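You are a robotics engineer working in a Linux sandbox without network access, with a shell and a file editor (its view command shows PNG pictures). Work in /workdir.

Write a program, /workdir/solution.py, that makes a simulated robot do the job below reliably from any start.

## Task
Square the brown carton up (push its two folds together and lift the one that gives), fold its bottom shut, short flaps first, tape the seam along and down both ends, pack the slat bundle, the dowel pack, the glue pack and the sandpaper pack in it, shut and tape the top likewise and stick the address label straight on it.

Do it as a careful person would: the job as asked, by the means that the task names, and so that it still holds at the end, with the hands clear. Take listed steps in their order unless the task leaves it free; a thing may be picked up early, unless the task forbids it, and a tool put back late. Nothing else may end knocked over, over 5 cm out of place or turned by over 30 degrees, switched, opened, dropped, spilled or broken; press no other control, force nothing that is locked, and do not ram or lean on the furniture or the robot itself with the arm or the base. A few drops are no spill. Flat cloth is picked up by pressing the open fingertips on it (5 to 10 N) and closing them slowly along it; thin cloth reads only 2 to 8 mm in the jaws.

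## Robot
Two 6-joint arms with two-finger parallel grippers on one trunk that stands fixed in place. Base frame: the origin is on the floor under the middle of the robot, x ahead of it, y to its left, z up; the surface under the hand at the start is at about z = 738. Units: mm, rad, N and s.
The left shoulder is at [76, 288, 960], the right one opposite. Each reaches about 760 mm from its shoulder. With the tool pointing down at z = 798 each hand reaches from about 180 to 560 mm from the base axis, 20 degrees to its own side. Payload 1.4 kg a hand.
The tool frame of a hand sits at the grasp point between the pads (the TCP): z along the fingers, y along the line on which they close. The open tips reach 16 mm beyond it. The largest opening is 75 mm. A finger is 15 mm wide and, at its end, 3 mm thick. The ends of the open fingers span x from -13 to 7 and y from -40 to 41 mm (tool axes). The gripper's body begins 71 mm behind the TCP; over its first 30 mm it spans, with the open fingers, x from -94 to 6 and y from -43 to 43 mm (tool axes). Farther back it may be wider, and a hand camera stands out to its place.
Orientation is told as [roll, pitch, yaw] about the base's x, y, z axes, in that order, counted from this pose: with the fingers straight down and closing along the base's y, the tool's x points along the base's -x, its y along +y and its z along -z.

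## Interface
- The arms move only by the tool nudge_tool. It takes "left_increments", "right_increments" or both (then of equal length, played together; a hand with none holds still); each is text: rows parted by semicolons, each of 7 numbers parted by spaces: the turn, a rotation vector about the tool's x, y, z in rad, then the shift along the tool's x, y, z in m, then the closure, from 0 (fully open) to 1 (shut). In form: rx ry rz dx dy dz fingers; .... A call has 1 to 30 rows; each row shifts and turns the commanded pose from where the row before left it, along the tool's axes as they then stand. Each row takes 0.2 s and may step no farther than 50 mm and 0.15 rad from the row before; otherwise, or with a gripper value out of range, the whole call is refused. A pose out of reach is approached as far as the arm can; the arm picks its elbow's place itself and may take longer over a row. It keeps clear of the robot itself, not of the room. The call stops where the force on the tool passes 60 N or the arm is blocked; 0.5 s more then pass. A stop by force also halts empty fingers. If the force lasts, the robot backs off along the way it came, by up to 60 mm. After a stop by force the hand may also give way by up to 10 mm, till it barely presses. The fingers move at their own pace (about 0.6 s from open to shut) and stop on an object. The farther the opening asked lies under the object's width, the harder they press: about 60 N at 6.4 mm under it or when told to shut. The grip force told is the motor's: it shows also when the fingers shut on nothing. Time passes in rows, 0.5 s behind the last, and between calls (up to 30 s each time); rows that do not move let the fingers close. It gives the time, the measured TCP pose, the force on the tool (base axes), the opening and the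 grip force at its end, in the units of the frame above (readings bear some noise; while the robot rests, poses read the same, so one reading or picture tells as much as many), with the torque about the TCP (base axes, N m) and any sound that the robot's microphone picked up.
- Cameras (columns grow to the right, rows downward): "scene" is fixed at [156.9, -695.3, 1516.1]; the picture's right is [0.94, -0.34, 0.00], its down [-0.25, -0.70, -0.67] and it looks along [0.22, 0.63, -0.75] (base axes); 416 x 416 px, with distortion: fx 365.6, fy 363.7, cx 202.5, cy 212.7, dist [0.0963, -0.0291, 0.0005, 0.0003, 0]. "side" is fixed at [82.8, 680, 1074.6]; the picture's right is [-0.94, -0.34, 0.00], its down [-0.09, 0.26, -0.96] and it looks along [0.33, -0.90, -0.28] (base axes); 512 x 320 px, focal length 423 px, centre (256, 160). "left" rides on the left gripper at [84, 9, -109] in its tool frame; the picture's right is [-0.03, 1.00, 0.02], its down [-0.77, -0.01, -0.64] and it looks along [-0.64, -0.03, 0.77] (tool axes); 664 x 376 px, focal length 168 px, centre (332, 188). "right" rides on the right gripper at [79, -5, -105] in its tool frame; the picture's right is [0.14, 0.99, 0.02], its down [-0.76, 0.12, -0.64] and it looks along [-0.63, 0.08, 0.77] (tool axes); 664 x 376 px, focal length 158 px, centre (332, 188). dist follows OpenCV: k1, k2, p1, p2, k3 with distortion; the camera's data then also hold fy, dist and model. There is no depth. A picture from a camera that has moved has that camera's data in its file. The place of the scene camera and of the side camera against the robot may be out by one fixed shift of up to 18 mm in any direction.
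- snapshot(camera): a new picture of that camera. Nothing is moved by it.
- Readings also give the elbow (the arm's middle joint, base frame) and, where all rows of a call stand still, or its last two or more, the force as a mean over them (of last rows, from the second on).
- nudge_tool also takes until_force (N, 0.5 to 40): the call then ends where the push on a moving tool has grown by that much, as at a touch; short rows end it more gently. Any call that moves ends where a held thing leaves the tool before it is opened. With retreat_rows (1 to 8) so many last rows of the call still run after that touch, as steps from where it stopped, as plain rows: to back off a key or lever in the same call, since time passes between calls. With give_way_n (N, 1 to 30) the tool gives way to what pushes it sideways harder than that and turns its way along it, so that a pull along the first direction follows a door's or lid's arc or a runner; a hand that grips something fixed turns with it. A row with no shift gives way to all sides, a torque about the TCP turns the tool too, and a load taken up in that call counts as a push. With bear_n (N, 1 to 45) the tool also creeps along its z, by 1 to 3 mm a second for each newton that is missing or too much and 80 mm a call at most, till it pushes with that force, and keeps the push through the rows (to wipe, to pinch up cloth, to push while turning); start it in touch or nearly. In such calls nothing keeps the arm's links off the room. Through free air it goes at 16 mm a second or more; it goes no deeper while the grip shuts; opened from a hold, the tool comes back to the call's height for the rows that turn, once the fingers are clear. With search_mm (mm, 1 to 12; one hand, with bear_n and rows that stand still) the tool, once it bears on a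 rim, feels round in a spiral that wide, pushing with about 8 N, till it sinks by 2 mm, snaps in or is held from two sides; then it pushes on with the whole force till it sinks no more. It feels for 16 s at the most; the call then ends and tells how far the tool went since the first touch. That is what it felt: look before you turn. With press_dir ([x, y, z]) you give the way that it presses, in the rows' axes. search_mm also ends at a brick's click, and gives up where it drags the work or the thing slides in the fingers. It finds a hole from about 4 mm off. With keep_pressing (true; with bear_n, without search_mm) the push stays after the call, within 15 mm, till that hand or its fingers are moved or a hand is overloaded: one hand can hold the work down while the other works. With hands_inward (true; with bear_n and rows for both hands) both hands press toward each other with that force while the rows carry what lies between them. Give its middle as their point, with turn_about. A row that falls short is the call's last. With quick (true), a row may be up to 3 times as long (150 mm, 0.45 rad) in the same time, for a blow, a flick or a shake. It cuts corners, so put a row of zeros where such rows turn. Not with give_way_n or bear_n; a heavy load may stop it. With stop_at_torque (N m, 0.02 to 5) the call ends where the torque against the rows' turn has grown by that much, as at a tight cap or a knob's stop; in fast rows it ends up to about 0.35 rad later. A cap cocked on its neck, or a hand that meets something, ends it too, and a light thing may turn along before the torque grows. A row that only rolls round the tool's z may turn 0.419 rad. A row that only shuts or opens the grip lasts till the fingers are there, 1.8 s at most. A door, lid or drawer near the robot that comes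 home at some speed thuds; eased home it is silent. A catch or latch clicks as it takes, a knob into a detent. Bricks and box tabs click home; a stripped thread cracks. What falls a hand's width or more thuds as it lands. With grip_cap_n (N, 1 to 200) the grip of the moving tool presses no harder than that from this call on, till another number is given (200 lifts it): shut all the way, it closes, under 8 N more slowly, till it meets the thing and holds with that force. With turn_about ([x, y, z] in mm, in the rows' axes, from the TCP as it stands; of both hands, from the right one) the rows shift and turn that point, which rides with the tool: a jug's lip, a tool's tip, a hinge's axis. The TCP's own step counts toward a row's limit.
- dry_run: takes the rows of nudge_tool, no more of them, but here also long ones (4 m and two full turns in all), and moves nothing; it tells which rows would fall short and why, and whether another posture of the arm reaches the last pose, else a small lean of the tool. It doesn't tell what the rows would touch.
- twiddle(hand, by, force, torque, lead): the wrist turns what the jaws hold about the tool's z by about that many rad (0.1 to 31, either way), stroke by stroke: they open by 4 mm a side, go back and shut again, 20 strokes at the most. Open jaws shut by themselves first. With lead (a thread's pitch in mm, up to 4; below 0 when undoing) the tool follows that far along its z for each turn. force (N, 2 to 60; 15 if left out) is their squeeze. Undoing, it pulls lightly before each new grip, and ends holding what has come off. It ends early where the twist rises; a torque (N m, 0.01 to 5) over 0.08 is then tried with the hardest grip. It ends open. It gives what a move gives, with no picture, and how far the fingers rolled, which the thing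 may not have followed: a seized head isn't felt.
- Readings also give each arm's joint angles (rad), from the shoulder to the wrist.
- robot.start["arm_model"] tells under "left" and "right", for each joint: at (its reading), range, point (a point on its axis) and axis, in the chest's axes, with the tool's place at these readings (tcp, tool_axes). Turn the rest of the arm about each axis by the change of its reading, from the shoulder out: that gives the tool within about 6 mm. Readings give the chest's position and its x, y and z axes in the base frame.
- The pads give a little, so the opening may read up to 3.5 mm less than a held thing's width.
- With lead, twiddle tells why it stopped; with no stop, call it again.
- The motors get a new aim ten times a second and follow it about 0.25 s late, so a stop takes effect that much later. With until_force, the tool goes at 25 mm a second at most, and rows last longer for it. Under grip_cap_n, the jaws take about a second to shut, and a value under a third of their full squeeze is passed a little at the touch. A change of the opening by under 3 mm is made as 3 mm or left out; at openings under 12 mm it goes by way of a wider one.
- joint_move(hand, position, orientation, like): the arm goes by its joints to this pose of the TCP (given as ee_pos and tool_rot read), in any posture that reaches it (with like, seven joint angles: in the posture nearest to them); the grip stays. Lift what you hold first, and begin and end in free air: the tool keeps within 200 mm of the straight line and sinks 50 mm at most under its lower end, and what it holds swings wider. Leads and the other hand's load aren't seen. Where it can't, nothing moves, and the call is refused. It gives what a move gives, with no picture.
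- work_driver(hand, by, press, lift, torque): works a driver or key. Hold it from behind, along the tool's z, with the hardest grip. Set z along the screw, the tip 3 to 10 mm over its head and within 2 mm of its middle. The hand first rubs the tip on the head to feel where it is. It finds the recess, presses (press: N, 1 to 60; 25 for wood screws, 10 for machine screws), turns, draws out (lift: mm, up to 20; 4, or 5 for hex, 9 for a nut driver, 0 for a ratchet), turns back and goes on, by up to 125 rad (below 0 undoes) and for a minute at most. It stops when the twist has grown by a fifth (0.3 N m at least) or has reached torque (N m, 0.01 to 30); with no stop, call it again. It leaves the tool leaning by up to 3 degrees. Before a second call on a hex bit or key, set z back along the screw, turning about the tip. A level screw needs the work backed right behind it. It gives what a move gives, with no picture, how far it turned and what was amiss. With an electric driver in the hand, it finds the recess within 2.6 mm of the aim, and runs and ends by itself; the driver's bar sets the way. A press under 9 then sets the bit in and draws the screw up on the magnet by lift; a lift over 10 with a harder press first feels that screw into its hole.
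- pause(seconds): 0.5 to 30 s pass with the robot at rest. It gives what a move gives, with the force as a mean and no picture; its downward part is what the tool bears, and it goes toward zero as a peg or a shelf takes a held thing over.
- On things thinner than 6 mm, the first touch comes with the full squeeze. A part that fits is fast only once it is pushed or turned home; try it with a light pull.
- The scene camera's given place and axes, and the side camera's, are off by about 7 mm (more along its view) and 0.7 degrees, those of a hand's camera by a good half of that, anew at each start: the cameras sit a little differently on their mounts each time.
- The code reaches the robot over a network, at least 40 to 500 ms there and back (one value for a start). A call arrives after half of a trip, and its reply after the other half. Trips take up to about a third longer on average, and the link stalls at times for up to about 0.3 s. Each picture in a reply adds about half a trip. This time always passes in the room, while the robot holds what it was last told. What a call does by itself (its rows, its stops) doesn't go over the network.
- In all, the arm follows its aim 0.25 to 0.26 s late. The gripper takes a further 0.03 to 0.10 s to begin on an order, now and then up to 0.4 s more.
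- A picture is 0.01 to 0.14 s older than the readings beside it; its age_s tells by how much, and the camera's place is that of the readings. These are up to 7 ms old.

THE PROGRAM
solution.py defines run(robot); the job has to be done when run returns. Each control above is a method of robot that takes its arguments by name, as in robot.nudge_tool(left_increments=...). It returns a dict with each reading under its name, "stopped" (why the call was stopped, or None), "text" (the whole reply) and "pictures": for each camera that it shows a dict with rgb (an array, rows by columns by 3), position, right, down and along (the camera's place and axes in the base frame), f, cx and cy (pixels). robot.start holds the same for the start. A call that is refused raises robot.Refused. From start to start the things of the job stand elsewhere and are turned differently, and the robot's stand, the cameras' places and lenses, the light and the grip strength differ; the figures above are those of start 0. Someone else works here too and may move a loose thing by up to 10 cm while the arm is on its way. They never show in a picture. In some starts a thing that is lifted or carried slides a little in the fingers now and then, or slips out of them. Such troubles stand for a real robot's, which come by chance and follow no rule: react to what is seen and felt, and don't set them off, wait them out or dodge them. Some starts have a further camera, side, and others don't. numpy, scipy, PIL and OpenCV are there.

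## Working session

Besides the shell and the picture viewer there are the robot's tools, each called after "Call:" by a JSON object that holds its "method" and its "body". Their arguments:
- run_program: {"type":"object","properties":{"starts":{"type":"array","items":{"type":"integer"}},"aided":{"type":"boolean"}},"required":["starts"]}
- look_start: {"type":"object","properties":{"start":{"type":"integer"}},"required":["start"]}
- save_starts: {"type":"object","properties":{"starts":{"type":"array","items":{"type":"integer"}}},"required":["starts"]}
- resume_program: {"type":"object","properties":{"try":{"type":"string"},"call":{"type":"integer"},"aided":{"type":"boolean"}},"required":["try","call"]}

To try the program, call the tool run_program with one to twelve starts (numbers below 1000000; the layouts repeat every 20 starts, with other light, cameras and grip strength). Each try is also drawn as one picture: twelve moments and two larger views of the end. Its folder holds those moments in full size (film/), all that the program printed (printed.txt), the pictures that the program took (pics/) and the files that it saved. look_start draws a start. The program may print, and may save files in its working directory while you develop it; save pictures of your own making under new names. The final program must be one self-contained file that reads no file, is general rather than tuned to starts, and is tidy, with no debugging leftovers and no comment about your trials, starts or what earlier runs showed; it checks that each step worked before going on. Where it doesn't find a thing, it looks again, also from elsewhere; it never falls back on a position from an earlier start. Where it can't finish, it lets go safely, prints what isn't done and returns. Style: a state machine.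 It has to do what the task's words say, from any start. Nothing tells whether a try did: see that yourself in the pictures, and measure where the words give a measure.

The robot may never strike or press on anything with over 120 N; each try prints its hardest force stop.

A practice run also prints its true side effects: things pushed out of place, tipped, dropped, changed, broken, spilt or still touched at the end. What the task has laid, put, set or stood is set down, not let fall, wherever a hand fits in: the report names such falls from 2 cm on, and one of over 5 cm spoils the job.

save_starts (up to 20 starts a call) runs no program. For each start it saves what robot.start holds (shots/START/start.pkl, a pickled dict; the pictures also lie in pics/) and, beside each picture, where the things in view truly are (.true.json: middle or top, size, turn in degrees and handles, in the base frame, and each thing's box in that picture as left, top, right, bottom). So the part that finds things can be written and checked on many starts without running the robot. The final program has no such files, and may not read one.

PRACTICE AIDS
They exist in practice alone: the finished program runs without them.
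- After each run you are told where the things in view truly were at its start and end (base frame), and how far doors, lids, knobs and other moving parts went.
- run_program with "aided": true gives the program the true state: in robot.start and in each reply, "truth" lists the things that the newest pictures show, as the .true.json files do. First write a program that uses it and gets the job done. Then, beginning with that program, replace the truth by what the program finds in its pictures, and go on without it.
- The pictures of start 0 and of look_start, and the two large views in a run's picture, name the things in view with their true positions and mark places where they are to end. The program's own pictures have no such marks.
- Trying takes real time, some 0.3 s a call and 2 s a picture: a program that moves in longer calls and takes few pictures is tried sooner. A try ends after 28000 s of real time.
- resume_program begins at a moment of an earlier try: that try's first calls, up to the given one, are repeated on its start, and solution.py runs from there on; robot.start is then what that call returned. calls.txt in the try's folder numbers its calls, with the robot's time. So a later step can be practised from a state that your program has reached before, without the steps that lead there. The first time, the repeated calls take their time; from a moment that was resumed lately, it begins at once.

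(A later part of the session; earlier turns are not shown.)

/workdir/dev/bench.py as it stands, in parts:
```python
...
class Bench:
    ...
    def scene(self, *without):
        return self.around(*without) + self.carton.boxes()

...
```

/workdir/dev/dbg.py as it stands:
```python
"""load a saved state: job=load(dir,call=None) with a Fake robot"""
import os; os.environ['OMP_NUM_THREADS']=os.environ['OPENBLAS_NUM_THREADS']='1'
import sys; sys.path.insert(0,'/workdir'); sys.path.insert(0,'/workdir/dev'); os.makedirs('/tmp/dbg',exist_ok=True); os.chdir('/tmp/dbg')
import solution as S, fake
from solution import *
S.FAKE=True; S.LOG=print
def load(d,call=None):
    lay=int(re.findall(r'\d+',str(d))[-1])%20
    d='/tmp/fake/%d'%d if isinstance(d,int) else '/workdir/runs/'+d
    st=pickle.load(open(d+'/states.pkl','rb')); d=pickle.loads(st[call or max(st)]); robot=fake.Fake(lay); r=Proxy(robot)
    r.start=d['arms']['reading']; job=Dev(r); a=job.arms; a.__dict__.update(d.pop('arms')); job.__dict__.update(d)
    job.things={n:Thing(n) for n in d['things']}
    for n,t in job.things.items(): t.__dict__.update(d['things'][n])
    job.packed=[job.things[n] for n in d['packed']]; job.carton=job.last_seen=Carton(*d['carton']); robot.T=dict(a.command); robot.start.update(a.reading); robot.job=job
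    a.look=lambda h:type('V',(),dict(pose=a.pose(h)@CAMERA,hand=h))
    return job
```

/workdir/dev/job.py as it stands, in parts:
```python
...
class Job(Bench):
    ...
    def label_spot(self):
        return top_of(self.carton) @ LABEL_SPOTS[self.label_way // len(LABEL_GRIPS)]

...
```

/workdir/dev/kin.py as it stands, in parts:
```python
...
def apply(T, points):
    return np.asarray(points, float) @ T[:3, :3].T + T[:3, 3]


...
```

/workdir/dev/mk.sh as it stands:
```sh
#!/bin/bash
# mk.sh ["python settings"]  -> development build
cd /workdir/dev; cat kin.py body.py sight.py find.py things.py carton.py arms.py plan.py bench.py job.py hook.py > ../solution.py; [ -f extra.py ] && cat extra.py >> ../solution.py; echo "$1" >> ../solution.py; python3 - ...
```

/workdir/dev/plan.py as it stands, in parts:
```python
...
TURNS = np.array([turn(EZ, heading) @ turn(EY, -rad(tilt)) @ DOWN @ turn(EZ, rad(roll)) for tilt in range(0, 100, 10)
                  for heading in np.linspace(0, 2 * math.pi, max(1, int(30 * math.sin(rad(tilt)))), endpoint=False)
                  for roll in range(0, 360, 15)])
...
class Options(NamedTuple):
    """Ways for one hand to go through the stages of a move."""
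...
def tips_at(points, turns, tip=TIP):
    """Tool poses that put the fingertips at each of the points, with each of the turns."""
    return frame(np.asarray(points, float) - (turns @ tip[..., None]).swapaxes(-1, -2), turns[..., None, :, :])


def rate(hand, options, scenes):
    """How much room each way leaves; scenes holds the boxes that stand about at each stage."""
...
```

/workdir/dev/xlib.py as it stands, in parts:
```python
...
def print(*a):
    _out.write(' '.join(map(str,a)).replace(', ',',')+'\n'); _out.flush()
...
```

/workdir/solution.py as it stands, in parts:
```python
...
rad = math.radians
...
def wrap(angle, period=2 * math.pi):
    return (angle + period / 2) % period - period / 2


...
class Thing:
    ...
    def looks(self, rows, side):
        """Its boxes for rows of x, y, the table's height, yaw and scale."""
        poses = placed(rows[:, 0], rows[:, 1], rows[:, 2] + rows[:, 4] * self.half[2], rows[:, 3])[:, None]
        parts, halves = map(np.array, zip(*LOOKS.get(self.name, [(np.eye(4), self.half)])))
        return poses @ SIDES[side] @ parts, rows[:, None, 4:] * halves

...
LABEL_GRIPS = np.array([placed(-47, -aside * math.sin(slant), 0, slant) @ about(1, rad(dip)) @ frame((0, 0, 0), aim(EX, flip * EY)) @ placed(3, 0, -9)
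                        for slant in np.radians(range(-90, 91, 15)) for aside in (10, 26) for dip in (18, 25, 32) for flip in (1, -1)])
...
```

Call:
{"method": "run_program", "body": {"starts": [120,121,122,126,127,129,134,135]}}

```text
start 120: the program ran to its end; ended at 2066 s after 928 calls; force stops 0; side effects: none; picture: runs/082_start120/film.png
truly, at the start (base frame, mm): brown carton middle [326.0, -129.0, 740.0], turned -94.0 degrees; slat bundle middle [342.0, 55.0, 750.0], turned -11.0 degrees; brown carton inside top [281.0, -125.0, 827.0], turned -94.0 degrees; dowel pack middle [316.0, 240.0, 754.0], turned -93.0 degrees; glue pack middle [571.0, -87.0, 755.0], turned 47.0 degrees; sandpaper pack middle [569.0, 123.0, 750.0], turned 93.0 degrees; address label middle [509.0, -488.0, 814.0], turned -94.0 degrees; brown carton back wall middle [313.0, -298.0, 750.0], turned to 178.0 degrees (shut 90.0, open 0.0); brown carton back top flap middle [407.0, -305.0, 750.0], turned to 0.0 degrees (shut 90.0, open 0.0); brown carton back bottom flap middle [219.0, -291.0, 750.0], turned to 0.0 degrees (shut 90.0, open 0.0); brown carton right bottom flap middle [221.0, -326.0, 743.0], turned to -0.0 degrees (shut 90.0, open 0.0); brown carton left wall middle [328.0, -94.0, 747.0], turned to 2.0 degrees (shut 90.0, open 0.0); brown carton front top flap middle [419.0, -136.0, 740.0], turned to 0.0 degrees (shut 90.0, open 0.0); brown carton front bottom flap middle [232.0, -122.0, 740.0], turned to 0.0 degrees (shut 90.0, open 0.0); brown carton left top flap middle [418.0, -100.0, 747.0], turned to 0.0 degrees (shut 90.0, open 0.0); brown carton left bottom flap middle [239.0, -87.0, 747.0], turned to 0.0 degrees (shut 90.0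, open 0.0)
truly, at the end (base frame, mm): brown carton middle [476.0, 32.0, 791.0], turned -65.0 degrees; slat bundle middle [428.0, 8.0, 757.0], turned 113.0 degrees; brown carton inside top [397.0, -4.0, 746.0], turned -65.0 degrees; dowel pack middle [356.0, -2.0, 784.0], turned 114.0 degrees; glue pack middle [428.0, 8.0, 786.0], turned 115.0 degrees; sandpaper pack middle [357.0, 0.0, 757.0], turned -67.0 degrees; address label middle [438.0, 13.0, 844.0], turned 26.0 degrees; red tape gun middle [292.0, -566.0, 767.0], turned -34.0 degrees; label feeder middle [536.0, -490.0, 776.0], turned -95.0 degrees; brown carton right top flap middle [430.0, -76.0, 838.0], turned to 89.8 degrees (shut 90.0, open 0.0); brown carton right wall middle [448.0, -115.0, 791.0], turned to 89.9 degrees (shut 90.0, open 0.0); brown carton left wall middle [346.0, 106.0, 791.0], turned to 89.9 degrees (shut 90.0, open 0.0); brown carton left top flap middle [364.0, 67.0, 838.0], turned to 89.8 degrees (shut 90.0, open 0.0)
truly, parts that move: brown carton back wall turns from 90 (shut) to 0 (open) degrees: 178 at the start, 45 to 178 on the way, 90.1 at the end; brown carton back top flap turns from 90 (shut) to 0 (open) degrees: 0 at the start, -23.2 to 90.3 on the way, 90 at the end; brown carton back bottom flap turns from 90 (shut) to 0 (open) degrees: 0 at the start, -22.1 to 90.4 on the way, 90 at the end; brown carton right bottom flap turns from 90 (shut) to 0 (open) degrees: -0 at the start, -1.6 to 160.1 on the way, 89.7 at the end; brown carton left wall turns from 90 (shut) to 0 (open) degrees: 2 at the start, 2 to 135 on the way, 89.9 at the end; brown carton front top flap turns from 90 (shut) to 0 (open) degrees: 0 at the start, -0.7 to 90.3 on the way, 90 at the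 end; brown carton front bottom flap turns from 90 (shut) to 0 (open) degrees: 0 at the start, -9.3 to 90.4 on the way, 90 at the end; brown carton left top flap turns from 90 (shut) to 0 (open) degrees: 0 at the start, -0.7 to 100 on the way, 89.8 at the end
ready gun: the tape gun has moved

start 121: the program ran to its end; ended at 1764 s after 898 calls; force stops 0; side effects: none; picture: runs/082_start121/film.png
truly, at the start (base frame, mm): brown carton middle [365.0, 106.0, 750.0], turned -54.0 degrees; slat bundle middle [406.0, 437.0, 760.0], turned -125.0 degrees; brown carton inside top [329.0, 80.0, 836.0], turned -54.0 degrees; dowel pack middle [254.0, 376.0, 764.0], turned 35.0 degrees; glue pack middle [581.0, 242.0, 765.0], turned -59.0 degrees; sandpaper pack middle [598.0, 100.0, 760.0], turned 136.0 degrees; address label middle [758.0, -226.0, 823.0], turned -83.0 degrees; brown carton front bottom flap middle [289.0, 51.0, 750.0], turned to 0.0 degrees (shut 90.0, open 0.0); brown carton back bottom flap middle [390.0, -86.0, 760.0], turned to 0.0 degrees (shut 90.0, open 0.0); brown carton left wall middle [344.0, 135.0, 757.0], turned to 2.0 degrees (shut 90.0, open 0.0); brown carton left bottom flap middle [272.0, 81.0, 757.0], turned to 0.0 degrees (shut 90.0, open 0.0); brown carton left top flap middle [417.0, 188.0, 757.0], turned to 0.0 degrees (shut 90.0, open 0.0); brown carton front top flap middle [441.0, 162.0, 750.0], turned to 0.0 degrees (shut 90.0, open 0.0); brown carton back wall middle [465.0, -31.0, 760.0], turned to 178.0 degrees (shut 90.0, open 0.0); brown carton back top flap middle [541.0, 25.0, 760.0], turned to 0.0 degrees (shut 90.0, open 0.0)
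truly, at the end (base frame, mm): brown carton middle [472.0, 34.0, 800.0], turned -65.0 degrees; slat bundle middle [416.0, 6.0, 767.0], turned -71.0 degrees; brown carton inside top [393.0, -3.0, 756.0], turned -65.0 degrees; dowel pack middle [359.0, -17.0, 794.0], turned 113.0 degrees; glue pack middle [409.0, 30.0, 796.0], turned 110.0 degrees; sandpaper pack middle [347.0, 3.0, 767.0], turned -66.0 degrees; address label middle [357.0, -22.0, 853.0], turned 25.0 degrees; red tape gun middle [516.0, -358.0, 777.0], turned -29.0 degrees; brown carton left wall middle [341.0, 107.0, 800.0], turned to 89.9 degrees (shut 90.0, open 0.0); brown carton right wall middle [444.0, -113.0, 800.0], turned to 89.9 degrees (shut 90.0, open 0.0); brown carton right top flap middle [426.0, -74.0, 847.0], turned to 89.9 degrees (shut 90.0, open 0.0); brown carton left top flap middle [360.0, 68.0, 847.0], turned to 89.9 degrees (shut 90.0, open 0.0)
truly, parts that move: brown carton front bottom flap turns from 90 (shut) to 0 (open) degrees: 0 at the start, -1.7 to 90.4 on the way, 90 at the end; brown carton back bottom flap turns from 90 (shut) to 0 (open) degrees: 0 at the start, -20.4 to 90.4 on the way, 90 at the end; brown carton left wall turns from 90 (shut) to 0 (open) degrees: 2 at the start, 2 to 135 on the way, 89.9 at the end; brown carton left bottom flap turns from 90 (shut) to 0 (open) degrees: 0 at the start, -0.6 to 154.1 on the way, 89.7 at the end; brown carton left top flap turns from 90 (shut) to 0 (open) degrees: 0 at the start, 0 to 106.6 on the way, 89.9 at the end; brown carton front top flap turns from 90 (shut) to 0 (open) degrees: 0 at the start, -1.3 to 90.3 on the way, 90.1 at the end; brown carton back wall turns from 90 (shut) to 0 (open) degrees: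 178 at the start, 45 to 178 on the way, 90.1 at the end; brown carton back top flap turns from 90 (shut) to 0 (open) degrees: 0 at the start, -19.2 to 90.3 on the way, 90.2 at the end

start 122: the program ran to its end; ended at 1820 s after 931 calls; force stops 0; side effects: none; picture: runs/082_start122/film.png
truly, at the start (base frame, mm): brown carton middle [310.0, -5.0, 750.0], turned -101.0 degrees; slat bundle middle [300.0, 189.0, 760.0], turned 173.0 degrees; brown carton inside top [267.0, 4.0, 837.0], turned -101.0 degrees; dowel pack middle [563.0, 44.0, 764.0], turned 70.0 degrees; glue pack middle [467.0, 284.0, 765.0], turned -17.0 degrees; sandpaper pack middle [375.0, 353.0, 760.0], turned -146.0 degrees; address label middle [450.0, -384.0, 824.0], turned -101.0 degrees; brown carton back wall middle [278.0, -172.0, 760.0], turned to 178.0 degrees (shut 90.0, open 0.0); brown carton back top flap middle [370.0, -190.0, 760.0], turned to 0.0 degrees (shut 90.0, open 0.0); brown carton front top flap middle [402.0, -23.0, 750.0], turned to 0.0 degrees (shut 90.0, open 0.0); brown carton left wall middle [317.0, 30.0, 757.0], turned to 2.0 degrees (shut 90.0, open 0.0); brown carton back bottom flap middle [186.0, -154.0, 760.0], turned to 0.0 degrees (shut 90.0, open 0.0); brown carton left top flap middle [405.0, 12.0, 757.0], turned to 0.0 degrees (shut 90.0, open 0.0); brown carton front bottom flap middle [218.0, 13.0, 750.0], turned to 0.0 degrees (shut 90.0, open 0.0); brown carton left bottom flap middle [229.0, 47.0, 757.0], turned to 0.0 degrees (shut 90.0, open 0.0); label feeder middle [475.0, -389.0, 786.0], turned -101.0 degrees
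truly, at the end (base frame, mm): brown carton middle [441.0, -49.0, 801.0], turned -121.0 degrees; slat bundle middle [404.0, -16.0, 767.0], turned -120.0 degrees; brown carton inside top [366.0, -5.0, 756.0], turned -121.0 degrees; dowel pack middle [341.0, 31.0, 794.0], turned -125.0 degrees; glue pack middle [413.0, -4.0, 796.0], turned -121.0 degrees; sandpaper pack middle [343.0, 33.0, 767.0], turned -124.0 degrees; address label middle [400.0, -27.0, 853.0], turned -30.0 degrees; red tape gun middle [249.0, -447.0, 777.0], turned 8.0 degrees; label feeder middle [475.0, -389.0, 786.0], turned -101.0 degrees; brown carton right wall middle [304.0, -110.0, 801.0], turned to 89.9 degrees (shut 90.0, open 0.0); brown carton right top flap middle [326.0, -73.0, 848.0], turned to 89.9 degrees (shut 90.0, open 0.0); brown carton left wall middle [428.0, 100.0, 801.0], turned to 89.9 degrees (shut 90.0, open 0.0); brown carton left top flap middle [406.0, 63.0, 848.0], turned to 89.9 degrees (shut 90.0, open 0.0)
truly, parts that move: brown carton back wall turns from 90 (shut) to 0 (open) degrees: 178 at the start, 45 to 178 on the way, 90.1 at the end; brown carton back top flap turns from 90 (shut) to 0 (open) degrees: 0 at the start, -16.6 to 90.3 on the way, 90 at the end; brown carton front top flap turns from 90 (shut) to 0 (open) degrees: 0 at the start, -0.6 to 90.3 on the way, 90.1 at the end; brown carton left wall turns from 90 (shut) to 0 (open) degrees: 2 at the start, 2 to 135 on the way, 89.9 at the end; brown carton back bottom flap turns from 90 (shut) to 0 (open) degrees: 0 at the start, -21.5 to 90.3 on the way, 90 at the end; brown carton left top flap turns from 90 (shut) to 0 (open) degrees: 0 at the start, -0.9 to 111 on the way, 89.9 at the end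; brown carton front bottom flap turns from 90 (shut) to 0 (open) degrees: 0 at the start, -42.5 to 90.3 on the way, 90 at the end; brown carton left bottom flap turns from 90 (shut) to 0 (open) degrees: 0 at the start, 0 to 147.4 on the way, 89.7 at the end

start 126: the program ran to its end; ended at 2078 s after 902 calls; force stops 0; side effects: none; picture: runs/082_start126/film.png
truly, at the start (base frame, mm): brown carton middle [379.0, 43.0, 732.0], turned -64.0 degrees; slat bundle middle [357.0, 212.0, 742.0], turned 23.0 degrees; brown carton inside top [339.0, 24.0, 819.0], turned -64.0 degrees; dowel pack middle [404.0, 448.0, 747.0], turned 153.0 degrees; glue pack middle [506.0, 299.0, 748.0], turned -84.0 degrees; sandpaper pack middle [604.0, 134.0, 743.0], turned 83.0 degrees; address label middle [661.0, -267.0, 805.0], turned -80.0 degrees; brown carton front bottom flap middle [295.0, 3.0, 732.0], turned to 0.0 degrees (shut 90.0, open 0.0); brown carton left bottom flap middle [283.0, 36.0, 739.0], turned to 0.0 degrees (shut 90.0, open 0.0); brown carton back bottom flap middle [368.0, -150.0, 742.0], turned to 0.0 degrees (shut 90.0, open 0.0); brown carton left wall middle [364.0, 75.0, 739.0], turned to 2.0 degrees (shut 90.0, open 0.0); brown carton back wall middle [453.0, -110.0, 742.0], turned to 178.0 degrees (shut 90.0, open 0.0); brown carton left top flap middle [445.0, 114.0, 739.0], turned to 0.0 degrees (shut 90.0, open 0.0); brown carton front top flap middle [464.0, 84.0, 732.0], turned to 0.0 degrees (shut 90.0, open 0.0); brown carton back top flap middle [537.0, -69.0, 742.0], turned to 0.0 degrees (shut 90.0, open 0.0); brown carton right top flap middle [549.0, -103.0, 735.0], turned to -0.0 degrees (shut 90.0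, open 0.0)
truly, at the end (base frame, mm): brown carton middle [461.0, 27.0, 783.0], turned -66.0 degrees; slat bundle middle [418.0, 8.0, 749.0], turned 113.0 degrees; brown carton inside top [382.0, -9.0, 738.0], turned -66.0 degrees; dowel pack middle [346.0, -8.0, 777.0], turned -70.0 degrees; glue pack middle [405.0, 27.0, 779.0], turned 115.0 degrees; sandpaper pack middle [345.0, 2.0, 749.0], turned 111.0 degrees; address label middle [338.0, -26.0, 835.0], turned 26.0 degrees; red tape gun middle [416.0, -324.0, 759.0], turned 14.0 degrees; brown carton right top flap middle [414.0, -80.0, 830.0], turned to 89.7 degrees (shut 90.0, open 0.0); brown carton right wall middle [432.0, -120.0, 783.0], turned to 89.9 degrees (shut 90.0, open 0.0); brown carton left wall middle [331.0, 102.0, 783.0], turned to 89.9 degrees (shut 90.0, open 0.0); brown carton left top flap middle [349.0, 63.0, 830.0], turned to 89.7 degrees (shut 90.0, open 0.0)
truly, parts that move: brown carton front bottom flap turns from 90 (shut) to 0 (open) degrees: 0 at the start, 0 to 90.4 on the way, 90 at the end; brown carton left bottom flap turns from 90 (shut) to 0 (open) degrees: 0 at the start, -0.3 to 158.3 on the way, 89.7 at the end; brown carton back bottom flap turns from 90 (shut) to 0 (open) degrees: 0 at the start, -20 to 90.4 on the way, 90 at the end; brown carton left wall turns from 90 (shut) to 0 (open) degrees: 2 at the start, 2 to 135 on the way, 89.9 at the end; brown carton back wall turns from 90 (shut) to 0 (open) degrees: 178 at the start, 45 to 178 on the way, 90.1 at the end; brown carton left top flap turns from 90 (shut) to 0 (open) degrees: 0 at the start, 0 to 111.8 on the way, 89.7 at the end; brown carton front top flap turns from 90 (shut) to 0 (open) degrees: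 0 at the start, -1.3 to 90.3 on the way, 90 at the end; brown carton back top flap turns from 90 (shut) to 0 (open) degrees: 0 at the start, -20.6 to 90.3 on the way, 90 at the end
pack: the dowel pack isn't in the hand

start 127: the program ran to its end; ended at 2143 s after 967 calls; force stops 0; side effects: none; picture: runs/082_start127/film.png
truly, at the start (base frame, mm): brown carton middle [343.0, -137.0, 735.0], turned -115.0 degrees; slat bundle middle [357.0, 106.0, 745.0], turned 26.0 degrees; brown carton inside top [302.0, -119.0, 822.0], turned -115.0 degrees; dowel pack middle [539.0, 117.0, 749.0], turned 43.0 degrees; glue pack middle [610.0, -22.0, 750.0], turned 19.0 degrees; sandpaper pack middle [443.0, 288.0, 745.0], turned -82.0 degrees; address label middle [522.0, -434.0, 809.0], turned -105.0 degrees; brown carton left wall middle [357.0, -105.0, 742.0], turned to 2.0 degrees (shut 90.0, open 0.0); brown carton front bottom flap middle [257.0, -98.0, 735.0], turned to 0.0 degrees (shut 90.0, open 0.0); brown carton left bottom flap middle [276.0, -68.0, 742.0], turned to 0.0 degrees (shut 90.0, open 0.0); brown carton back wall middle [272.0, -292.0, 745.0], turned to 178.0 degrees (shut 90.0, open 0.0); brown carton back bottom flap middle [187.0, -252.0, 745.0], turned to 0.0 degrees (shut 90.0, open 0.0); brown carton left top flap middle [439.0, -143.0, 742.0], turned to 0.0 degrees (shut 90.0, open 0.0); brown carton front top flap middle [428.0, -176.0, 735.0], turned to 0.0 degrees (shut 90.0, open 0.0); brown carton right wall middle [257.0, -324.0, 738.0], turned to 2.0 degrees (shut 90.0, open 0.0); brown carton back top flap middle [357.0, -331.0, 745.0], turned to 0.0 degrees (shut 90.0, open 0.0)
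truly, at the end (base frame, mm): brown carton middle [486.0, -17.0, 786.0], turned -68.0 degrees; slat bundle middle [435.0, -24.0, 753.0], turned 109.0 degrees; brown carton inside top [406.0, -50.0, 741.0], turned -68.0 degrees; dowel pack middle [371.0, -41.0, 779.0], turned 104.0 degrees; glue pack middle [440.0, -34.0, 781.0], turned -69.0 degrees; sandpaper pack middle [366.0, -34.0, 752.0], turned 105.0 degrees; address label middle [361.0, -55.0, 839.0], turned 22.0 degrees; label feeder middle [547.0, -440.0, 771.0], turned -105.0 degrees; red tape gun middle [404.0, -592.0, 762.0], turned -3.0 degrees; brown carton right top flap middle [436.0, -123.0, 833.0], turned to 89.7 degrees (shut 90.0, open 0.0); brown carton right wall middle [452.0, -163.0, 786.0], turned to 89.9 degrees (shut 90.0, open 0.0); brown carton back top flap middle [365.0, -66.0, 837.0], turned to 89.7 degrees (shut 90.0, open 0.0); brown carton back wall middle [325.0, -83.0, 786.0], turned to 90.1 degrees (shut 90.0, open 0.0)
truly, parts that move: brown carton left wall turns from 90 (shut) to 0 (open) degrees: 2 at the start, 2 to 135 on the way, 89.9 at the end; brown carton front bottom flap turns from 90 (shut) to 0 (open) degrees: 0 at the start, -1 to 90.4 on the way, 90 at the end; brown carton left bottom flap turns from 90 (shut) to 0 (open) degrees: 0 at the start, -0.3 to 159.1 on the way, 89.7 at the end; brown carton back wall turns from 90 (shut) to 0 (open) degrees: 178 at the start, 45 to 178 on the way, 90.1 at the end; brown carton back bottom flap turns from 90 (shut) to 0 (open) degrees: 0 at the start, -22.4 to 90.4 on the way, 90 at the end; brown carton left top flap turns from 90 (shut) to 0 (open) degrees: 0 at the start, 0 to 108.2 on the way, 89.7 at the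 end; brown carton front top flap turns from 90 (shut) to 0 (open) degrees: 0 at the start, -0.4 to 90.3 on the way, 90 at the end; brown carton right wall turns from 90 (shut) to 0 (open) degrees: 2 at the start, 2 to 135 on the way, 89.9 at the end
clear space: the move ended early: stopped in row 14 (right hand): the held thing left the tool; the commanded pose is now the measured one
pack: the move ended early: stopped in row 5 (left hand): the held thing left the tool; the commanded pose is now the measured one

start 129: the program ran to its end; ended at 1760 s after 879 calls; force stops 0; side effects: address is still touched; picture: runs/082_start129/film.png
truly, at the start (base frame, mm): brown carton middle [412.0, -93.0, 738.0], turned -84.0 degrees; slat bundle middle [380.0, 155.0, 748.0], turned 173.0 degrees; brown carton inside top [367.0, -98.0, 825.0], turned -84.0 degrees; dowel pack middle [625.0, -21.0, 754.0], turned -53.0 degrees; glue pack middle [542.0, 182.0, 755.0], turned -47.0 degrees; sandpaper pack middle [424.0, 291.0, 750.0], turned -135.0 degrees; address label middle [603.0, -431.0, 812.0], turned -123.0 degrees; brown carton back bottom flap middle [337.0, -273.0, 748.0], turned to 0.0 degrees (shut 90.0, open 0.0); brown carton back wall middle [431.0, -262.0, 748.0], turned to 178.0 degrees (shut 90.0, open 0.0); brown carton front bottom flap middle [319.0, -104.0, 738.0], turned to 0.0 degrees (shut 90.0, open 0.0); brown carton left bottom flap middle [319.0, -69.0, 745.0], turned to 0.0 degrees (shut 90.0, open 0.0); brown carton left wall middle [408.0, -59.0, 745.0], turned to 2.0 degrees (shut 90.0, open 0.0); brown carton back top flap middle [524.0, -252.0, 748.0], turned to 0.0 degrees (shut 90.0, open 0.0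); brown carton front top flap middle [505.0, -83.0, 738.0], turned to 0.0 degrees (shut 90.0, open 0.0); brown carton left top flap middle [497.0, -49.0, 745.0], turned to 0.0 degrees (shut 90.0, open 0.0); red tape gun middle [315.0, -515.0, 766.0], turned 58.0 degrees
truly, at the end (base frame, mm): brown carton middle [468.0, -60.0, 789.0], turned -64.0 degrees; slat bundle middle [426.0, -70.0, 756.0], turned -64.0 degrees; brown carton inside top [390.0, -98.0, 744.0], turned -64.0 degrees; dowel pack middle [365.0, -113.0, 785.0], turned 118.0 degrees; glue pack middle [411.0, -62.0, 786.0], turned 121.0 degrees; sandpaper pack middle [356.0, -90.0, 756.0], turned 117.0 degrees; address label middle [352.0, -452.0, 1001.0], turned -21.0 degrees; red tape gun middle [313.0, -521.0, 766.0], turned 57.0 degrees; brown carton right top flap middle [425.0, -169.0, 836.0], turned to 89.7 degrees (shut 90.0, open 0.0); brown carton right wall middle [444.0, -208.0, 789.0], turned to 89.8 degrees (shut 90.0, open 0.0); brown carton back top flap middle [351.0, -118.0, 840.0], turned to 89.9 degrees (shut 90.0, open 0.0); label feeder middle [625.0, -446.0, 774.0], turned -123.0 degrees; brown carton back wall middle [313.0, -137.0, 789.0], turned to 90.2 degrees (shut 90.0, open 0.0); brown carton front top flap middle [430.0, -79.0, 840.0], turned to 90.0 degrees (shut 90.0, open 0.0); brown carton back bottom flap middle [351.0, -118.0, 738.0], turned to 90.0 degrees (shut 90.0, open 0.0)
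truly, parts that move: brown carton back bottom flap turns from 90 (shut) to 0 (open) degrees: 0 at the start, -21.7 to 90.3 on the way, 90 at the end; brown carton back wall turns from 90 (shut) to 0 (open) degrees: 178 at the start, 45 to 178 on the way, 90.2 at the end; brown carton front bottom flap turns from 90 (shut) to 0 (open) degrees: 0 at the start, -4 to 90.3 on the way, 90 at the end; brown carton left bottom flap turns from 90 (shut) to 0 (open) degrees: 0 at the start, 0 to 146.7 on the way, 89.7 at the end; brown carton left wall turns from 90 (shut) to 0 (open) degrees: 2 at the start, 2 to 135 on the way, 89.8 at the end; brown carton back top flap turns from 90 (shut) to 0 (open) degrees: 0 at the start, -21.8 to 90.3 on the way, 89.9 at the end; brown carton front top flap turns from 90 (shut) to 0 (open) degrees: 0 at the start, -0.4 to 90.3 on the way, 90 at the end; brown carton left top flap turns from 90 (shut) to 0 (open) degrees: 0 at the start, -0.8 to 110.6 on the way, 89.7 at the end
press label: there is no room to press the label
Not done: the label isn't seen to lie straight on the carton.

start 134: the program ran to its end; ended at 2051 s after 953 calls; force stops 0; side effects: none; picture: runs/082_start134/film.png
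truly, at the start (base frame, mm): brown carton middle [249.0, -142.0, 735.0], turned -121.0 degrees; slat bundle middle [428.0, 175.0, 745.0], turned 142.0 degrees; brown carton inside top [211.0, -120.0, 822.0], turned -121.0 degrees; dowel pack middle [444.0, -17.0, 749.0], turned -74.0 degrees; glue pack middle [581.0, -81.0, 750.0], turned -62.0 degrees; sandpaper pack middle [413.0, -267.0, 745.0], turned -138.0 degrees; address label middle [254.0, -546.0, 809.0], turned -121.0 degrees; brown carton back top flap middle [244.0, -336.0, 745.0], turned to 0.0 degrees (shut 90.0, open 0.0); brown carton left bottom flap middle [190.0, -66.0, 742.0], turned to 0.0 degrees (shut 90.0, open 0.0); brown carton left wall middle [267.0, -112.0, 742.0], turned to 2.0 degrees (shut 90.0, open 0.0); brown carton back wall middle [163.0, -289.0, 745.0], turned to 178.0 degrees (shut 90.0, open 0.0); brown carton front bottom flap middle [168.0, -95.0, 735.0], turned to 0.0 degrees (shut 90.0, open 0.0); brown carton front top flap middle [330.0, -190.0, 735.0], turned to 0.0 degrees (shut 90.0, open 0.0); brown carton left top flap middle [345.0, -158.0, 742.0], turned to 0.0 degrees (shut 90.0, open 0.0); brown carton back bottom flap middle [82.0, -241.0, 745.0], turned to 0.0 degrees (shut 90.0, open 0.0); label feeder middle [277.0, -559.0, 771.0], turned -121.0 degrees
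truly, at the end (base frame, mm): brown carton middle [427.0, -65.0, 786.0], turned -140.0 degrees; slat bundle middle [397.0, -18.0, 753.0], turned -138.0 degrees; brown carton inside top [372.0, 1.0, 741.0], turned -140.0 degrees; dowel pack middle [403.0, 71.0, 766.0], turned 40.0 degrees; glue pack middle [389.0, -26.0, 781.0], turned -137.0 degrees; sandpaper pack middle [334.0, 14.0, 751.0], turned -140.0 degrees; address label middle [401.0, -35.0, 839.0], turned -56.0 degrees; label feeder middle [277.0, -559.0, 771.0], turned -121.0 degrees; carton leaflet middle [608.0, -395.0, 866.0], turned -121.0 degrees; brown carton left top flap middle [432.0, 52.0, 833.0], turned to 89.7 degrees (shut 90.0, open 0.0); brown carton right top flap middle [311.0, -49.0, 833.0], turned to 89.7 degrees (shut 90.0, open 0.0); brown carton back top flap middle [344.0, 35.0, 837.0], turned to 89.9 degrees (shut 90.0, open 0.0); brown carton back wall middle [316.0, 68.0, 786.0], turned to 90.1 degrees (shut 90.0, open 0.0); brown carton left wall middle [465.0, 79.0, 786.0], turned to 89.9 degrees (shut 90.0, open 0.0)
truly, parts that move: brown carton back top flap turns from 90 (shut) to 0 (open) degrees: 0 at the start, -22.1 to 90.3 on the way, 89.9 at the end; brown carton left bottom flap turns from 90 (shut) to 0 (open) degrees: 0 at the start, 0 to 154.6 on the way, 89.7 at the end; brown carton left wall turns from 90 (shut) to 0 (open) degrees: 2 at the start, 2 to 135 on the way, 89.9 at the end; brown carton back wall turns from 90 (shut) to 0 (open) degrees: 178 at the start, 45 to 178 on the way, 90.1 at the end; brown carton front bottom flap turns from 90 (shut) to 0 (open) degrees: 0 at the start, -2.2 to 90.3 on the way, 90 at the end; brown carton front top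 flap turns from 90 (shut) to 0 (open) degrees: 0 at the start, -0.5 to 90.3 on the way, 90 at the end; brown carton left top flap turns from 90 (shut) to 0 (open) degrees: 0 at the start, 0 to 107 on the way, 89.7 at the end; brown carton back bottom flap turns from 90 (shut) to 0 (open) degrees: 0 at the start, -23.2 to 90.3 on the way, 90 at the end
tape: the tape gun has moved
tape: the tape gun has moved

start 135: the program ran to its end; ended at 1844 s after 897 calls; force stops 0; side effects: none; picture: runs/082_start135/film.png
truly, at the start (base frame, mm): brown carton middle [359.0, -124.0, 743.0], turned -95.0 degrees; slat bundle middle [432.0, 63.0, 753.0], turned 157.0 degrees; brown carton inside top [314.0, -120.0, 829.0], turned -95.0 degrees; dowel pack middle [409.0, 261.0, 758.0], turned -146.0 degrees; glue pack middle [562.0, 162.0, 759.0], turned -159.0 degrees; sandpaper pack middle [557.0, -165.0, 754.0], turned 106.0 degrees; address label middle [516.0, -497.0, 816.0], turned -103.0 degrees; brown carton back wall middle [343.0, -293.0, 753.0], turned to 178.0 degrees (shut 90.0, open 0.0); brown carton back top flap middle [436.0, -302.0, 753.0], turned to 0.0 degrees (shut 90.0, open 0.0); brown carton right wall middle [340.0, -329.0, 746.0], turned to 2.0 degrees (shut 90.0, open 0.0); brown carton left wall middle [362.0, -89.0, 750.0], turned to 2.0 degrees (shut 90.0, open 0.0); brown carton back bottom flap middle [249.0, -285.0, 753.0], turned to 0.0 degrees (shut 90.0, open 0.0); brown carton front top flap middle [452.0, -133.0, 743.0], turned to 0.0 degrees (shut 90.0, open 0.0); brown carton right top flap middle [429.0, -337.0, 746.0], turned to -0.0 degrees (shut 90.0, open 0.0); brown carton left top flap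 middle [451.0, -97.0, 750.0], turned to 0.0 degrees (shut 90.0, open 0.0); brown carton front bottom flap middle [265.0, -116.0, 743.0], turned to 0.0 degrees (shut 90.0, open 0.0)
truly, at the end (base frame, mm): brown carton middle [465.0, 28.0, 793.0], turned -66.0 degrees; slat bundle middle [410.0, 5.0, 760.0], turned -68.0 degrees; brown carton inside top [386.0, -7.0, 749.0], turned -66.0 degrees; dowel pack middle [345.0, 8.0, 787.0], turned 111.0 degrees; glue pack middle [408.0, 21.0, 790.0], turned -70.0 degrees; sandpaper pack middle [356.0, -40.0, 760.0], turned 113.0 degrees; address label middle [428.0, 7.0, 846.0], turned 25.0 degrees; red tape gun middle [293.0, -526.0, 770.0], turned 33.0 degrees; label feeder middle [542.0, -503.0, 778.0], turned -104.0 degrees; brown carton right wall middle [435.0, -118.0, 793.0], turned to 89.9 degrees (shut 90.0, open 0.0); brown carton right top flap middle [417.0, -79.0, 840.0], turned to 89.8 degrees (shut 90.0, open 0.0); brown carton left wall middle [336.0, 105.0, 793.0], turned to 89.9 degrees (shut 90.0, open 0.0); brown carton left top flap middle [354.0, 65.0, 840.0], turned to 89.8 degrees (shut 90.0, open 0.0)
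truly, parts that move: brown carton back wall turns from 90 (shut) to 0 (open) degrees: 178 at the start, 45 to 178 on the way, 90.1 at the end; brown carton back top flap turns from 90 (shut) to 0 (open) degrees: 0 at the start, -20.6 to 90.3 on the way, 90.1 at the end; brown carton right wall turns from 90 (shut) to 0 (open) degrees: 2 at the start, 2 to 135 on the way, 89.9 at the end; brown carton left wall turns from 90 (shut) to 0 (open) degrees: 2 at the start, 2 to 135 on the way, 89.9 at the end; brown carton back bottom flap turns from 90 (shut) to 0 (open) degrees: 0 at the start, -22.2 to 90.3 on the way, 90 at the end; brown carton front top flap turns from 90 (shut) to 0 (open) degrees: 0 at the start, -2.3 to 90.3 on the way, 90.1 at the end; brown carton right top flap turns from 90 (shut) to 0 (open) degrees: -0 at the start, -1.7 to 103.4 on the way, 89.8 at the end; brown carton left top flap turns from 90 (shut) to 0 (open) degrees: 0 at the start, 0 to 104.4 on the way, 89.8 at the end
clear space: the dowel pack has moved
```

```bash
cd /workdir/runs; for s in 134 129; do ls 082_start$s/pics/*.png | tail -12 | xargs -n1 basename | tr '\n' ' '; echo; done; python3 - <<'E'
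import cv2,glob,numpy as np
ims=[]
for s,n in((134,12),):
    for f in sorted(glob.glob(f'/workdir/runs/082_start{s}/pics/*.png'))[-n:]:
        im=cv2.resize(cv2.imread(f),(400,226),interpolation=cv2.INTER_AREA); cv2.putText(im,f[-14:-4],(3,14),0,.45,(0,255,255),1); ims.append(im)
cv2.imwrite('/workdir/pics/z.png',np.vstack([np.hstack(ims[i:i+3]) for i in range(0,len(ims),3)]))
E
tail -45 082_start134/calls.txt | awk '{printf "%s:%s ", $1, substr($4,1,1)}'
```

```text
964_right.png 969_left.png 970_right.png 975_left.png 977_right.png 979_right.png 981_right.png 991_left.png 993_right.png 995_left.png 997_right.png 999_left.png 
902_right.png 904_left.png 906_right.png 908_left.png 910_right.png 912_left.png 914_right.png 916_left.png 921_left.png 923_right.png 938_left.png 940_right.png 
909:s 910:n 911:n 912:n 913:n 914:s 915:n 916:s 917:n 918:s 919:n 920:s 921:n 922:n 923:n 924:n 925:n 926:n 927:n 928:n 929:s 930:n 931:s 932:n 933:s 934:n 935:s 936:n 937:s 938:n 939:n 940:n 941:n 942:n 943:n 944:n 945:n 946:n 947:n 948:n 949:s 950:n 951:s 952:n 953:n 
```

View /workdir/pics/z.png

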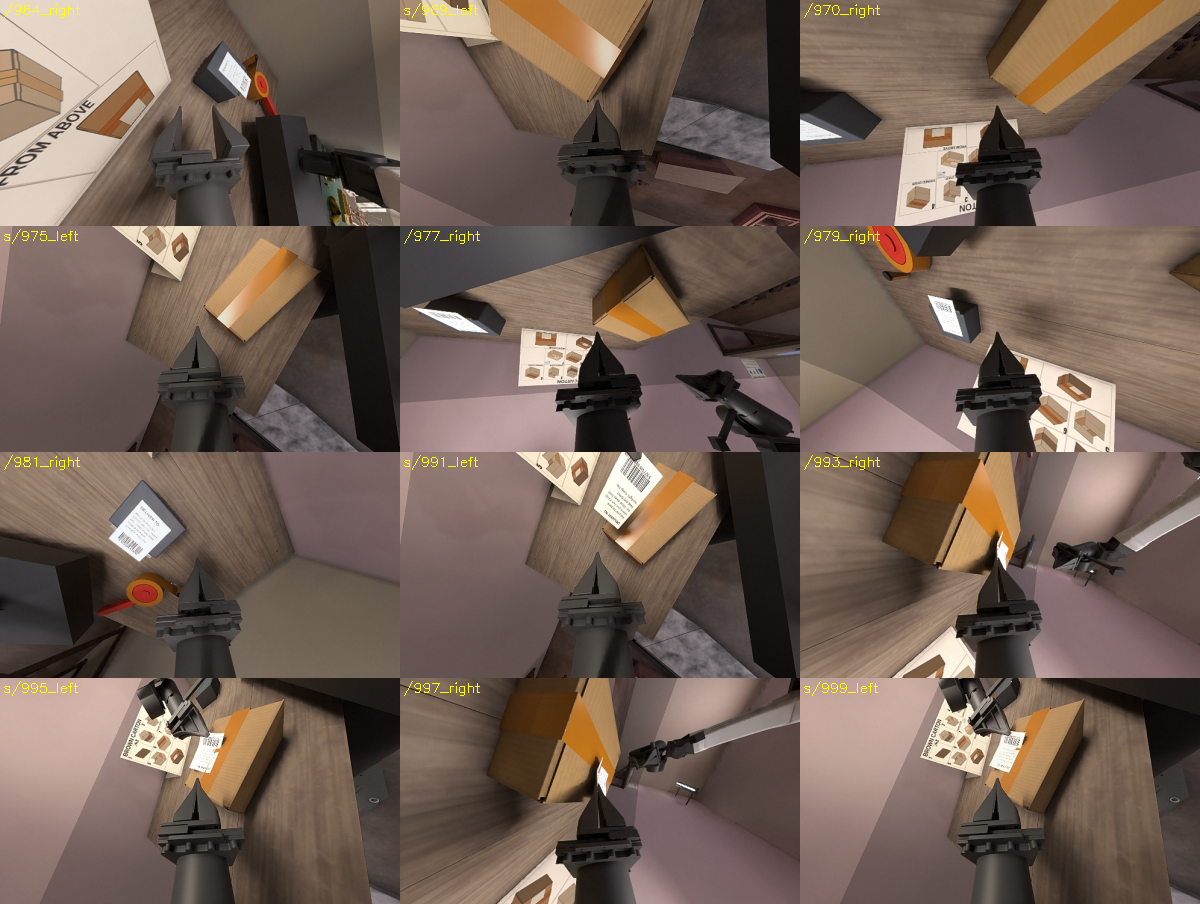

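```bash
cd /workdir/dev; cp ../solution.py clean_082.py; ./mk.sh ""; cat plan.py; cat > l5.py <<'E'
from l2 import *
O=pickle.load(open('/tmp/l2.pkl','rb'))
for r in sorted({o[0] for o in O}):
    txt=open('/workdir/runs/%s/out.txt'%r).read()
    if '== check_label' not in txt: continue
    c=int(re.findall(r'== press_label call (\d+)',txt)[-1]); L=[l for l in looks(r) if l['who']=='label' and l['truth']]
    a=[l for l in L if l['call']<=c][-1]; o=[o for o in O if o[0]==r and o[1]<=c][-1]
    print('%s roll %.0f -> %.0f;'%(r[9:],o[7][0],np.degrees(wrap(rad(L[-1]['truth']['yaw']-a['truth']['yaw']),np.pi))),end=' ')
print()
for n in range(20):
    st=pickle.load(open('/tmp/fake/%d/states.pkl'%n,'rb')); d=pickle.loads(st[max(st)]); w=d['label_way']; G=LABEL_GRIPS[w%len(LABEL_GRIPS)]
    print(n,'spot',w//len(LABEL_GRIPS),'slant %.0f dip %.0f'%(np.degrees(np.arctan2(G[1,2],G[0,2])),-np.degrees(np.arcsin(G[2,2]))),np.round(d['carton'][:2]),round(np.degrees(d['carton'][3])),re.findall(r'(?:take|press) the label (\d+)',open('/tmp/fake/%d/out.txt'%n).read()),end='; ')
E
python3 l5.py
```

```text
# ---------------------------------------------------------------- choosing how to hold the hands
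TURNS = np.array([turn(EZ, heading) @ turn(EY, -rad(tilt)) @ DOWN @ turn(EZ, rad(roll)) for tilt in range(0, 100, 10)
                  for heading in np.linspace(0, 2 * math.pi, max(1, int(30 * math.sin(rad(tilt)))), endpoint=False)
                  for roll in range(0, 360, 15)])
AMPLE, ENOUGH = 25.0, 8.0               # ratings: hundredths of a rad from the joints' limits, or mm of room


class Options(NamedTuple):
    """Ways for one hand to go through the stages of a move."""
    poses: np.ndarray                   # (ways, stages, 4, 4)
    opening: float = 0.0                # or one for each stage
    carried: np.ndarray = NO_BALLS
    touching: int = 2                   # so many of a finger's balls, from its tip on, may touch table and carton
    liking: np.ndarray = 0.0


def tips_at(points, turns, tip=TIP):
    """Tool poses that put the fingertips at each of the points, with each of the turns."""
    return frame(np.asarray(points, float) - (turns @ tip[..., None]).swapaxes(-1, -2), turns[..., None, :, :])


def rate(hand, options, scenes):
    """How much room each way leaves; scenes holds the boxes that stand about at each stage."""
    q, margin = joints_for(hand, options.poses)
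    score = np.minimum(100 * margin.min(1), AMPLE)
    tips = [len(options.carried) + first + k for first in (0, len(FINGER_BALLS)) for k in range(options.touching)]
    for stage, (boxes, opening) in enumerate(zip(scenes, np.broadcast_to(options.opening, len(scenes)))):
        alive = np.flatnonzero(score > 0)
        if len(alive):
            balls = arm_balls(hand, q[alive, stage], opening, options.carried)
            gap = np.minimum(gap_to_boxes(np.delete(balls, tips, 1), boxes, 10.0),
                             gap_to_boxes(balls, [box for box in boxes if isinstance(box, Solid)], 10.0))
            score[alive] = np.min([score[alive], gap_to_self(hand, balls) / 2 + 6, 2 * gap + ENOUGH], 0)
    return score + (score >= ENOUGH) * (3 * np.minimum(margin.min(1), 0.6) + options.liking - np.min(options.liking))


def sweep(hand, options, ways):
    """The arm's balls in these ways: (stages, ways, balls, 4)."""
    return np.array([arm_balls(hand, q, np.max(options.opening), options.carried)
                     for q in joints_for(hand, options.poses[ways])[0].swapaxes(0, 1)])


def choose(options, scenes):
    """The best way for each of one or two hands that work at once, and the rating of that choice."""
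    scores = {h: rate(h, o, scenes) for h, o in options.items()}
    best = min(s.max() for s in scores.values()), {h: s.argmax() for h, s in scores.items()}
    if len(options) == 1 or best[0] < ENOUGH:
        return best
    rng, found = np.random.default_rng(0), []
    ways = {h: np.argsort(-s - 12 * rng.random(len(s)) * (s >= ENOUGH))[:min(150, (s >= ENOUGH).sum())] for h, s in scores.items()}
    balls = {h: sweep(h, options[h], ways[h]) for h in HANDS}
    for attempt in range(4):
        now = {h: rng.integers(len(ways[h])) if attempt else scores[h][ways[h]].argmax() for h in HANDS}
        for h in (HANDS * 2)[attempt % 2:][:3]:
            other = OTHER[h]
            gap = np.min([gap_between(a, b[now[other], None]) for a, b in zip(balls[h], balls[other])], 0) - 10
            own, others = scores[h][ways[h]], scores[other][ways[other][now[other]]]
            least = np.minimum(gap, np.minimum(own, others))
            merit = np.minimum(least, AMPLE) + 0.05 * np.minimum(gap, 50) + 0.2 * (own + others)
            now[h] = merit.argmax()
        found.append((merit.max(), least[now[h]], {h: ways[h][now[h]] for h in HANDS}))
    return max(found, key=lambda f: f[0])[1:]


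def viewpoints(target, distances, count=4000):
    """Tool poses from which the hand's camera sees a target past the fingers."""
    rng = np.random.default_rng(0)
    spread = lambda low, high: np.radians(rng.uniform(low, high, count))
    return (frame(target) @ about(2, spread(0, 360)) @ about(1, spread(115, 160)) @ placed(0, 0, -rng.uniform(*distances, count))
            @ about(2, spread(0, 360)) @ about(0, spread(-24, -14)) @ about(1, spread(-28, 28)) @ inverse(CAMERA))
40 roll 2 -> 1; 46 roll -1 -> 2; 51 roll 2 -> 1; 45 roll 1 -> 0; 50 roll 2 -> 0; 52 roll -1 -> -1; 63 roll -1 -> 0; 73 roll -0 -> -1; 77 roll 2 -> 0; 78 roll 0 -> 0; 80 roll 3 -> 0; 81 roll 3 -> 1; 82 roll -3 -> -5; 87 roll 2 -> 0; 89 roll -0 -> -2; 94 roll -2 -> 0; 103 roll 3 -> 0; 104 roll 2 -> -1; 105 roll 1 -> 1; 108 roll 2 -> 0; 110 roll 2 -> 0; 112 roll -0 -> 0; 113 roll -0 -> 0; 116 roll -1 -> 0; 117 roll 0 -> 0; 119 roll -6 -> -2; 
0 spot 1 slant -15 dip 25 [380 -10] -65 ['59', '26']; 1 spot 3 slant -15 dip 18 [380 -10] -65 ['61', '26']; 2 spot 3 slant 30 dip 25 [380 -10] -120 ['56', '26']; 3 spot 1 slant -15 dip 18 [380 -10] -65 ['55', '26']; 4 spot 1 slant -15 dip 25 [380 -10] -65 ['59', '26']; 5 spot 3 slant 0 dip 32 [360 40] -65 ['55', '26']; 6 spot 3 slant -15 dip 25 [380 -10] -65 ['59', '26']; 7 spot 3 slant 0 dip 32 [380 -10] -65 ['55', '26']; 8 spot 1 slant -15 dip 25 [380 -10] -65 ['59', '26']; 9 spot 3 slant 0 dip 32 [380 -10] -65 ['55', '26']; 10 spot 1 slant -15 dip 25 [380 -10] -65 ['59', '26']; 11 spot 3 slant -15 dip 25 [380 -10] -65 ['59', '26']; 12 spot 1 slant 0 dip 18 [380 -10] -120 ['63', '26']; 13 spot 3 slant 0 dip 32 [370 30] -65 ['56', '26']; 14 spot 1 slant 45 dip 32 [380 -10] -145 ['41', '26']; 15 spot 3 slant 0 dip 25 [380 -10] -65 ['53', '17']; 16 spot 1 slant -15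 dip 25 [380 -10] -65 ['57', '26']; 17 spot 3 slant 0 dip 32 [380 -10] -65 ['55', '26']; 18 spot 1 slant -15 dip 25 [380 -10] -65 ['59', '26']; 19 spot 1 slant 15 dip 32 [370 -10] -120 ['55', '26']; 
```

```bash
cd /workdir/dev; cat fake.py | head -60; cat > l6.py <<'E'
from dbg import *
st=pickle.load(open('/tmp/fake/9/states.pkl','rb')); c=[k for k in st if pickle.loads(st[k])['state']=='take_label'][0]
job=load(9,c); job.carton=job.last_seen=job.carton._replace(x=390,y=-98,yaw=rad(-64)); s=job.take_label
try:
    while s!=job.check_label: print(s.__name__); s=s()
except Trouble as e:
    print(e,job.label_way//len(LABEL_GRIPS)); spot=job.label_spot(); now=job.arms.aimed['right']
    P=tips_at(apply(spot, [(50, 0, 70), (25, 0, 0), (25, 0, 0), (-42, 22, 0), (-42, -22, 0)]), TURNS)
    for k in ([0,1,2,3,4],[0,1],[3,4]): print(k,rate('left',Options(P[:,k]),[job.scene()]*len(k)).max())
    print(rate('right',Options(now[None,None],12),[job.scene()]))
E
python3 l6.py
```

```text
"""kinematic stand-in: fake.py LAYOUT...  -> /tmp/fake/N/out.txt"""
import os; os.environ['OMP_NUM_THREADS']=os.environ['OPENBLAS_NUM_THREADS']='1'
import sys,pickle,importlib.util
sys.path.insert(0,'/workdir/dev')
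from kin import *
from multiprocessing import Pool
class Fake:
    class Refused(Exception): pass
    def __init__(s,i):
        s.layout=i; s.start=pickle.load(open(f'/workdir/shots/{i%20}/start.pkl','rb')); s.start.pop('pictures')
        s.T={h:frame(s.start[h+'_ee_pos'],Rotation.from_euler('xyz',s.start[h+'_tool_rot']).as_matrix()@DOWN) for h in HANDS}
    def rep(s,text=''):
        r=dict(s.start); r['text']=text
        for h in HANDS:
            q=joints_for(h,s.T[h])[0]; w,c=s.job.arms.weight[h]
            if w: q=q-jacobian(h,q-jacobian(h,q,c)[2]*w/JOINT_STIFFNESS,c)[2]*w/JOINT_STIFFNESS
            T=tool_pose(h,q); r[h+'_ee_pos']=list(T[:3,3]); r[h+'_tool_rot']=list(Rotation.from_matrix(T[:3,:3]@DOWN).as_euler('xyz')); r[h+'_joint angles']=list(np.insert(q,2,0))
        return r
    def nudge_tool(s,**k):
        text=''; f=sys._getframe(); L={}
        while f: L[f.f_code.co_name]=f.f_locals; f=f.f_back
        for h in HANDS:
            for row in (k.get(h+'_increments') or '').split(';'):
                if row:
                    v=np.array(row.split(),float); s.T[h]=s.T[h]@frame(v[3:6]*1000,from_rotvec(v[:3])); q,m=joints_for(h,s.T[h])
                    assert np.linalg.norm(v[3:6])<.05 and np.linalg.norm(v[:3])<.15 and 0<=v[6]<=1
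                    if m<.025: text='!! limit %s %s'%(h,np.round(q,2).tolist())
                    if 'grip' in L: s.start[h+'_gripper_width']=max(75*(1-v[6]),s.job.width_of(L['pick']['thing']) if 'pick' in L else 2.6 if 'pinch' in L else 0)
        r=s.rep(text)
        if 'raise_to' in L: r['right_force']=[0,-9,0]; r.update({k:v for k,v in s.last.items() if k.startswith('left')})
        s.last=r; return r
    def pause(s,seconds): return s.rep()
def one(i):
    d='/tmp/fake/%d'%i; os.makedirs(d,exist_ok=True); os.chdir(d); cv2.setNumThreads(1)
    sp=importlib.util.spec_from_file_location('sol','/workdir/solution.py'); m=importlib.util.module_from_spec(sp); sp.loader.exec_module(m); m.TROUBLES=1
    lean=m.leaning; m.print=lambda *a:None
    def leaning(h,T,*a,**k):
        q,mg=joints_for(h,lean(h,T,*a,**k))
        if mg<.02 and sys._getframe(2).f_code.co_name!='raise_to': m.LOG('!! limit',h,np.round(q,2).tolist())
        return T
    m.leaning=leaning
    m.run(Fake(i)); t=open('out.txt').read(); L=t.split('\n')
    print(i,[l for l in L if l.startswith('==')][-1],'lim',t.count('!!'),[l.strip()[-110:] for l in L[-7:] if l.strip(' ~^')] if 'CRASH' in t else L[-2][:170],flush=True)
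if __name__=='__main__': Pool(2,maxtasksperchild=1).map(one,[int(a) for a in sys.argv[1:]] or range(20),1)
take_label
   label [56 49 54 54 53]
   3 plan take the label 56 r az-3 tilt65 cam[-1 -10 0]
lay_label
press_label
   13 plan press the label 22 l az-77 tilt30 cam[-9 -4 1] r az-34 tilt65 cam[-6 -8 0]
```

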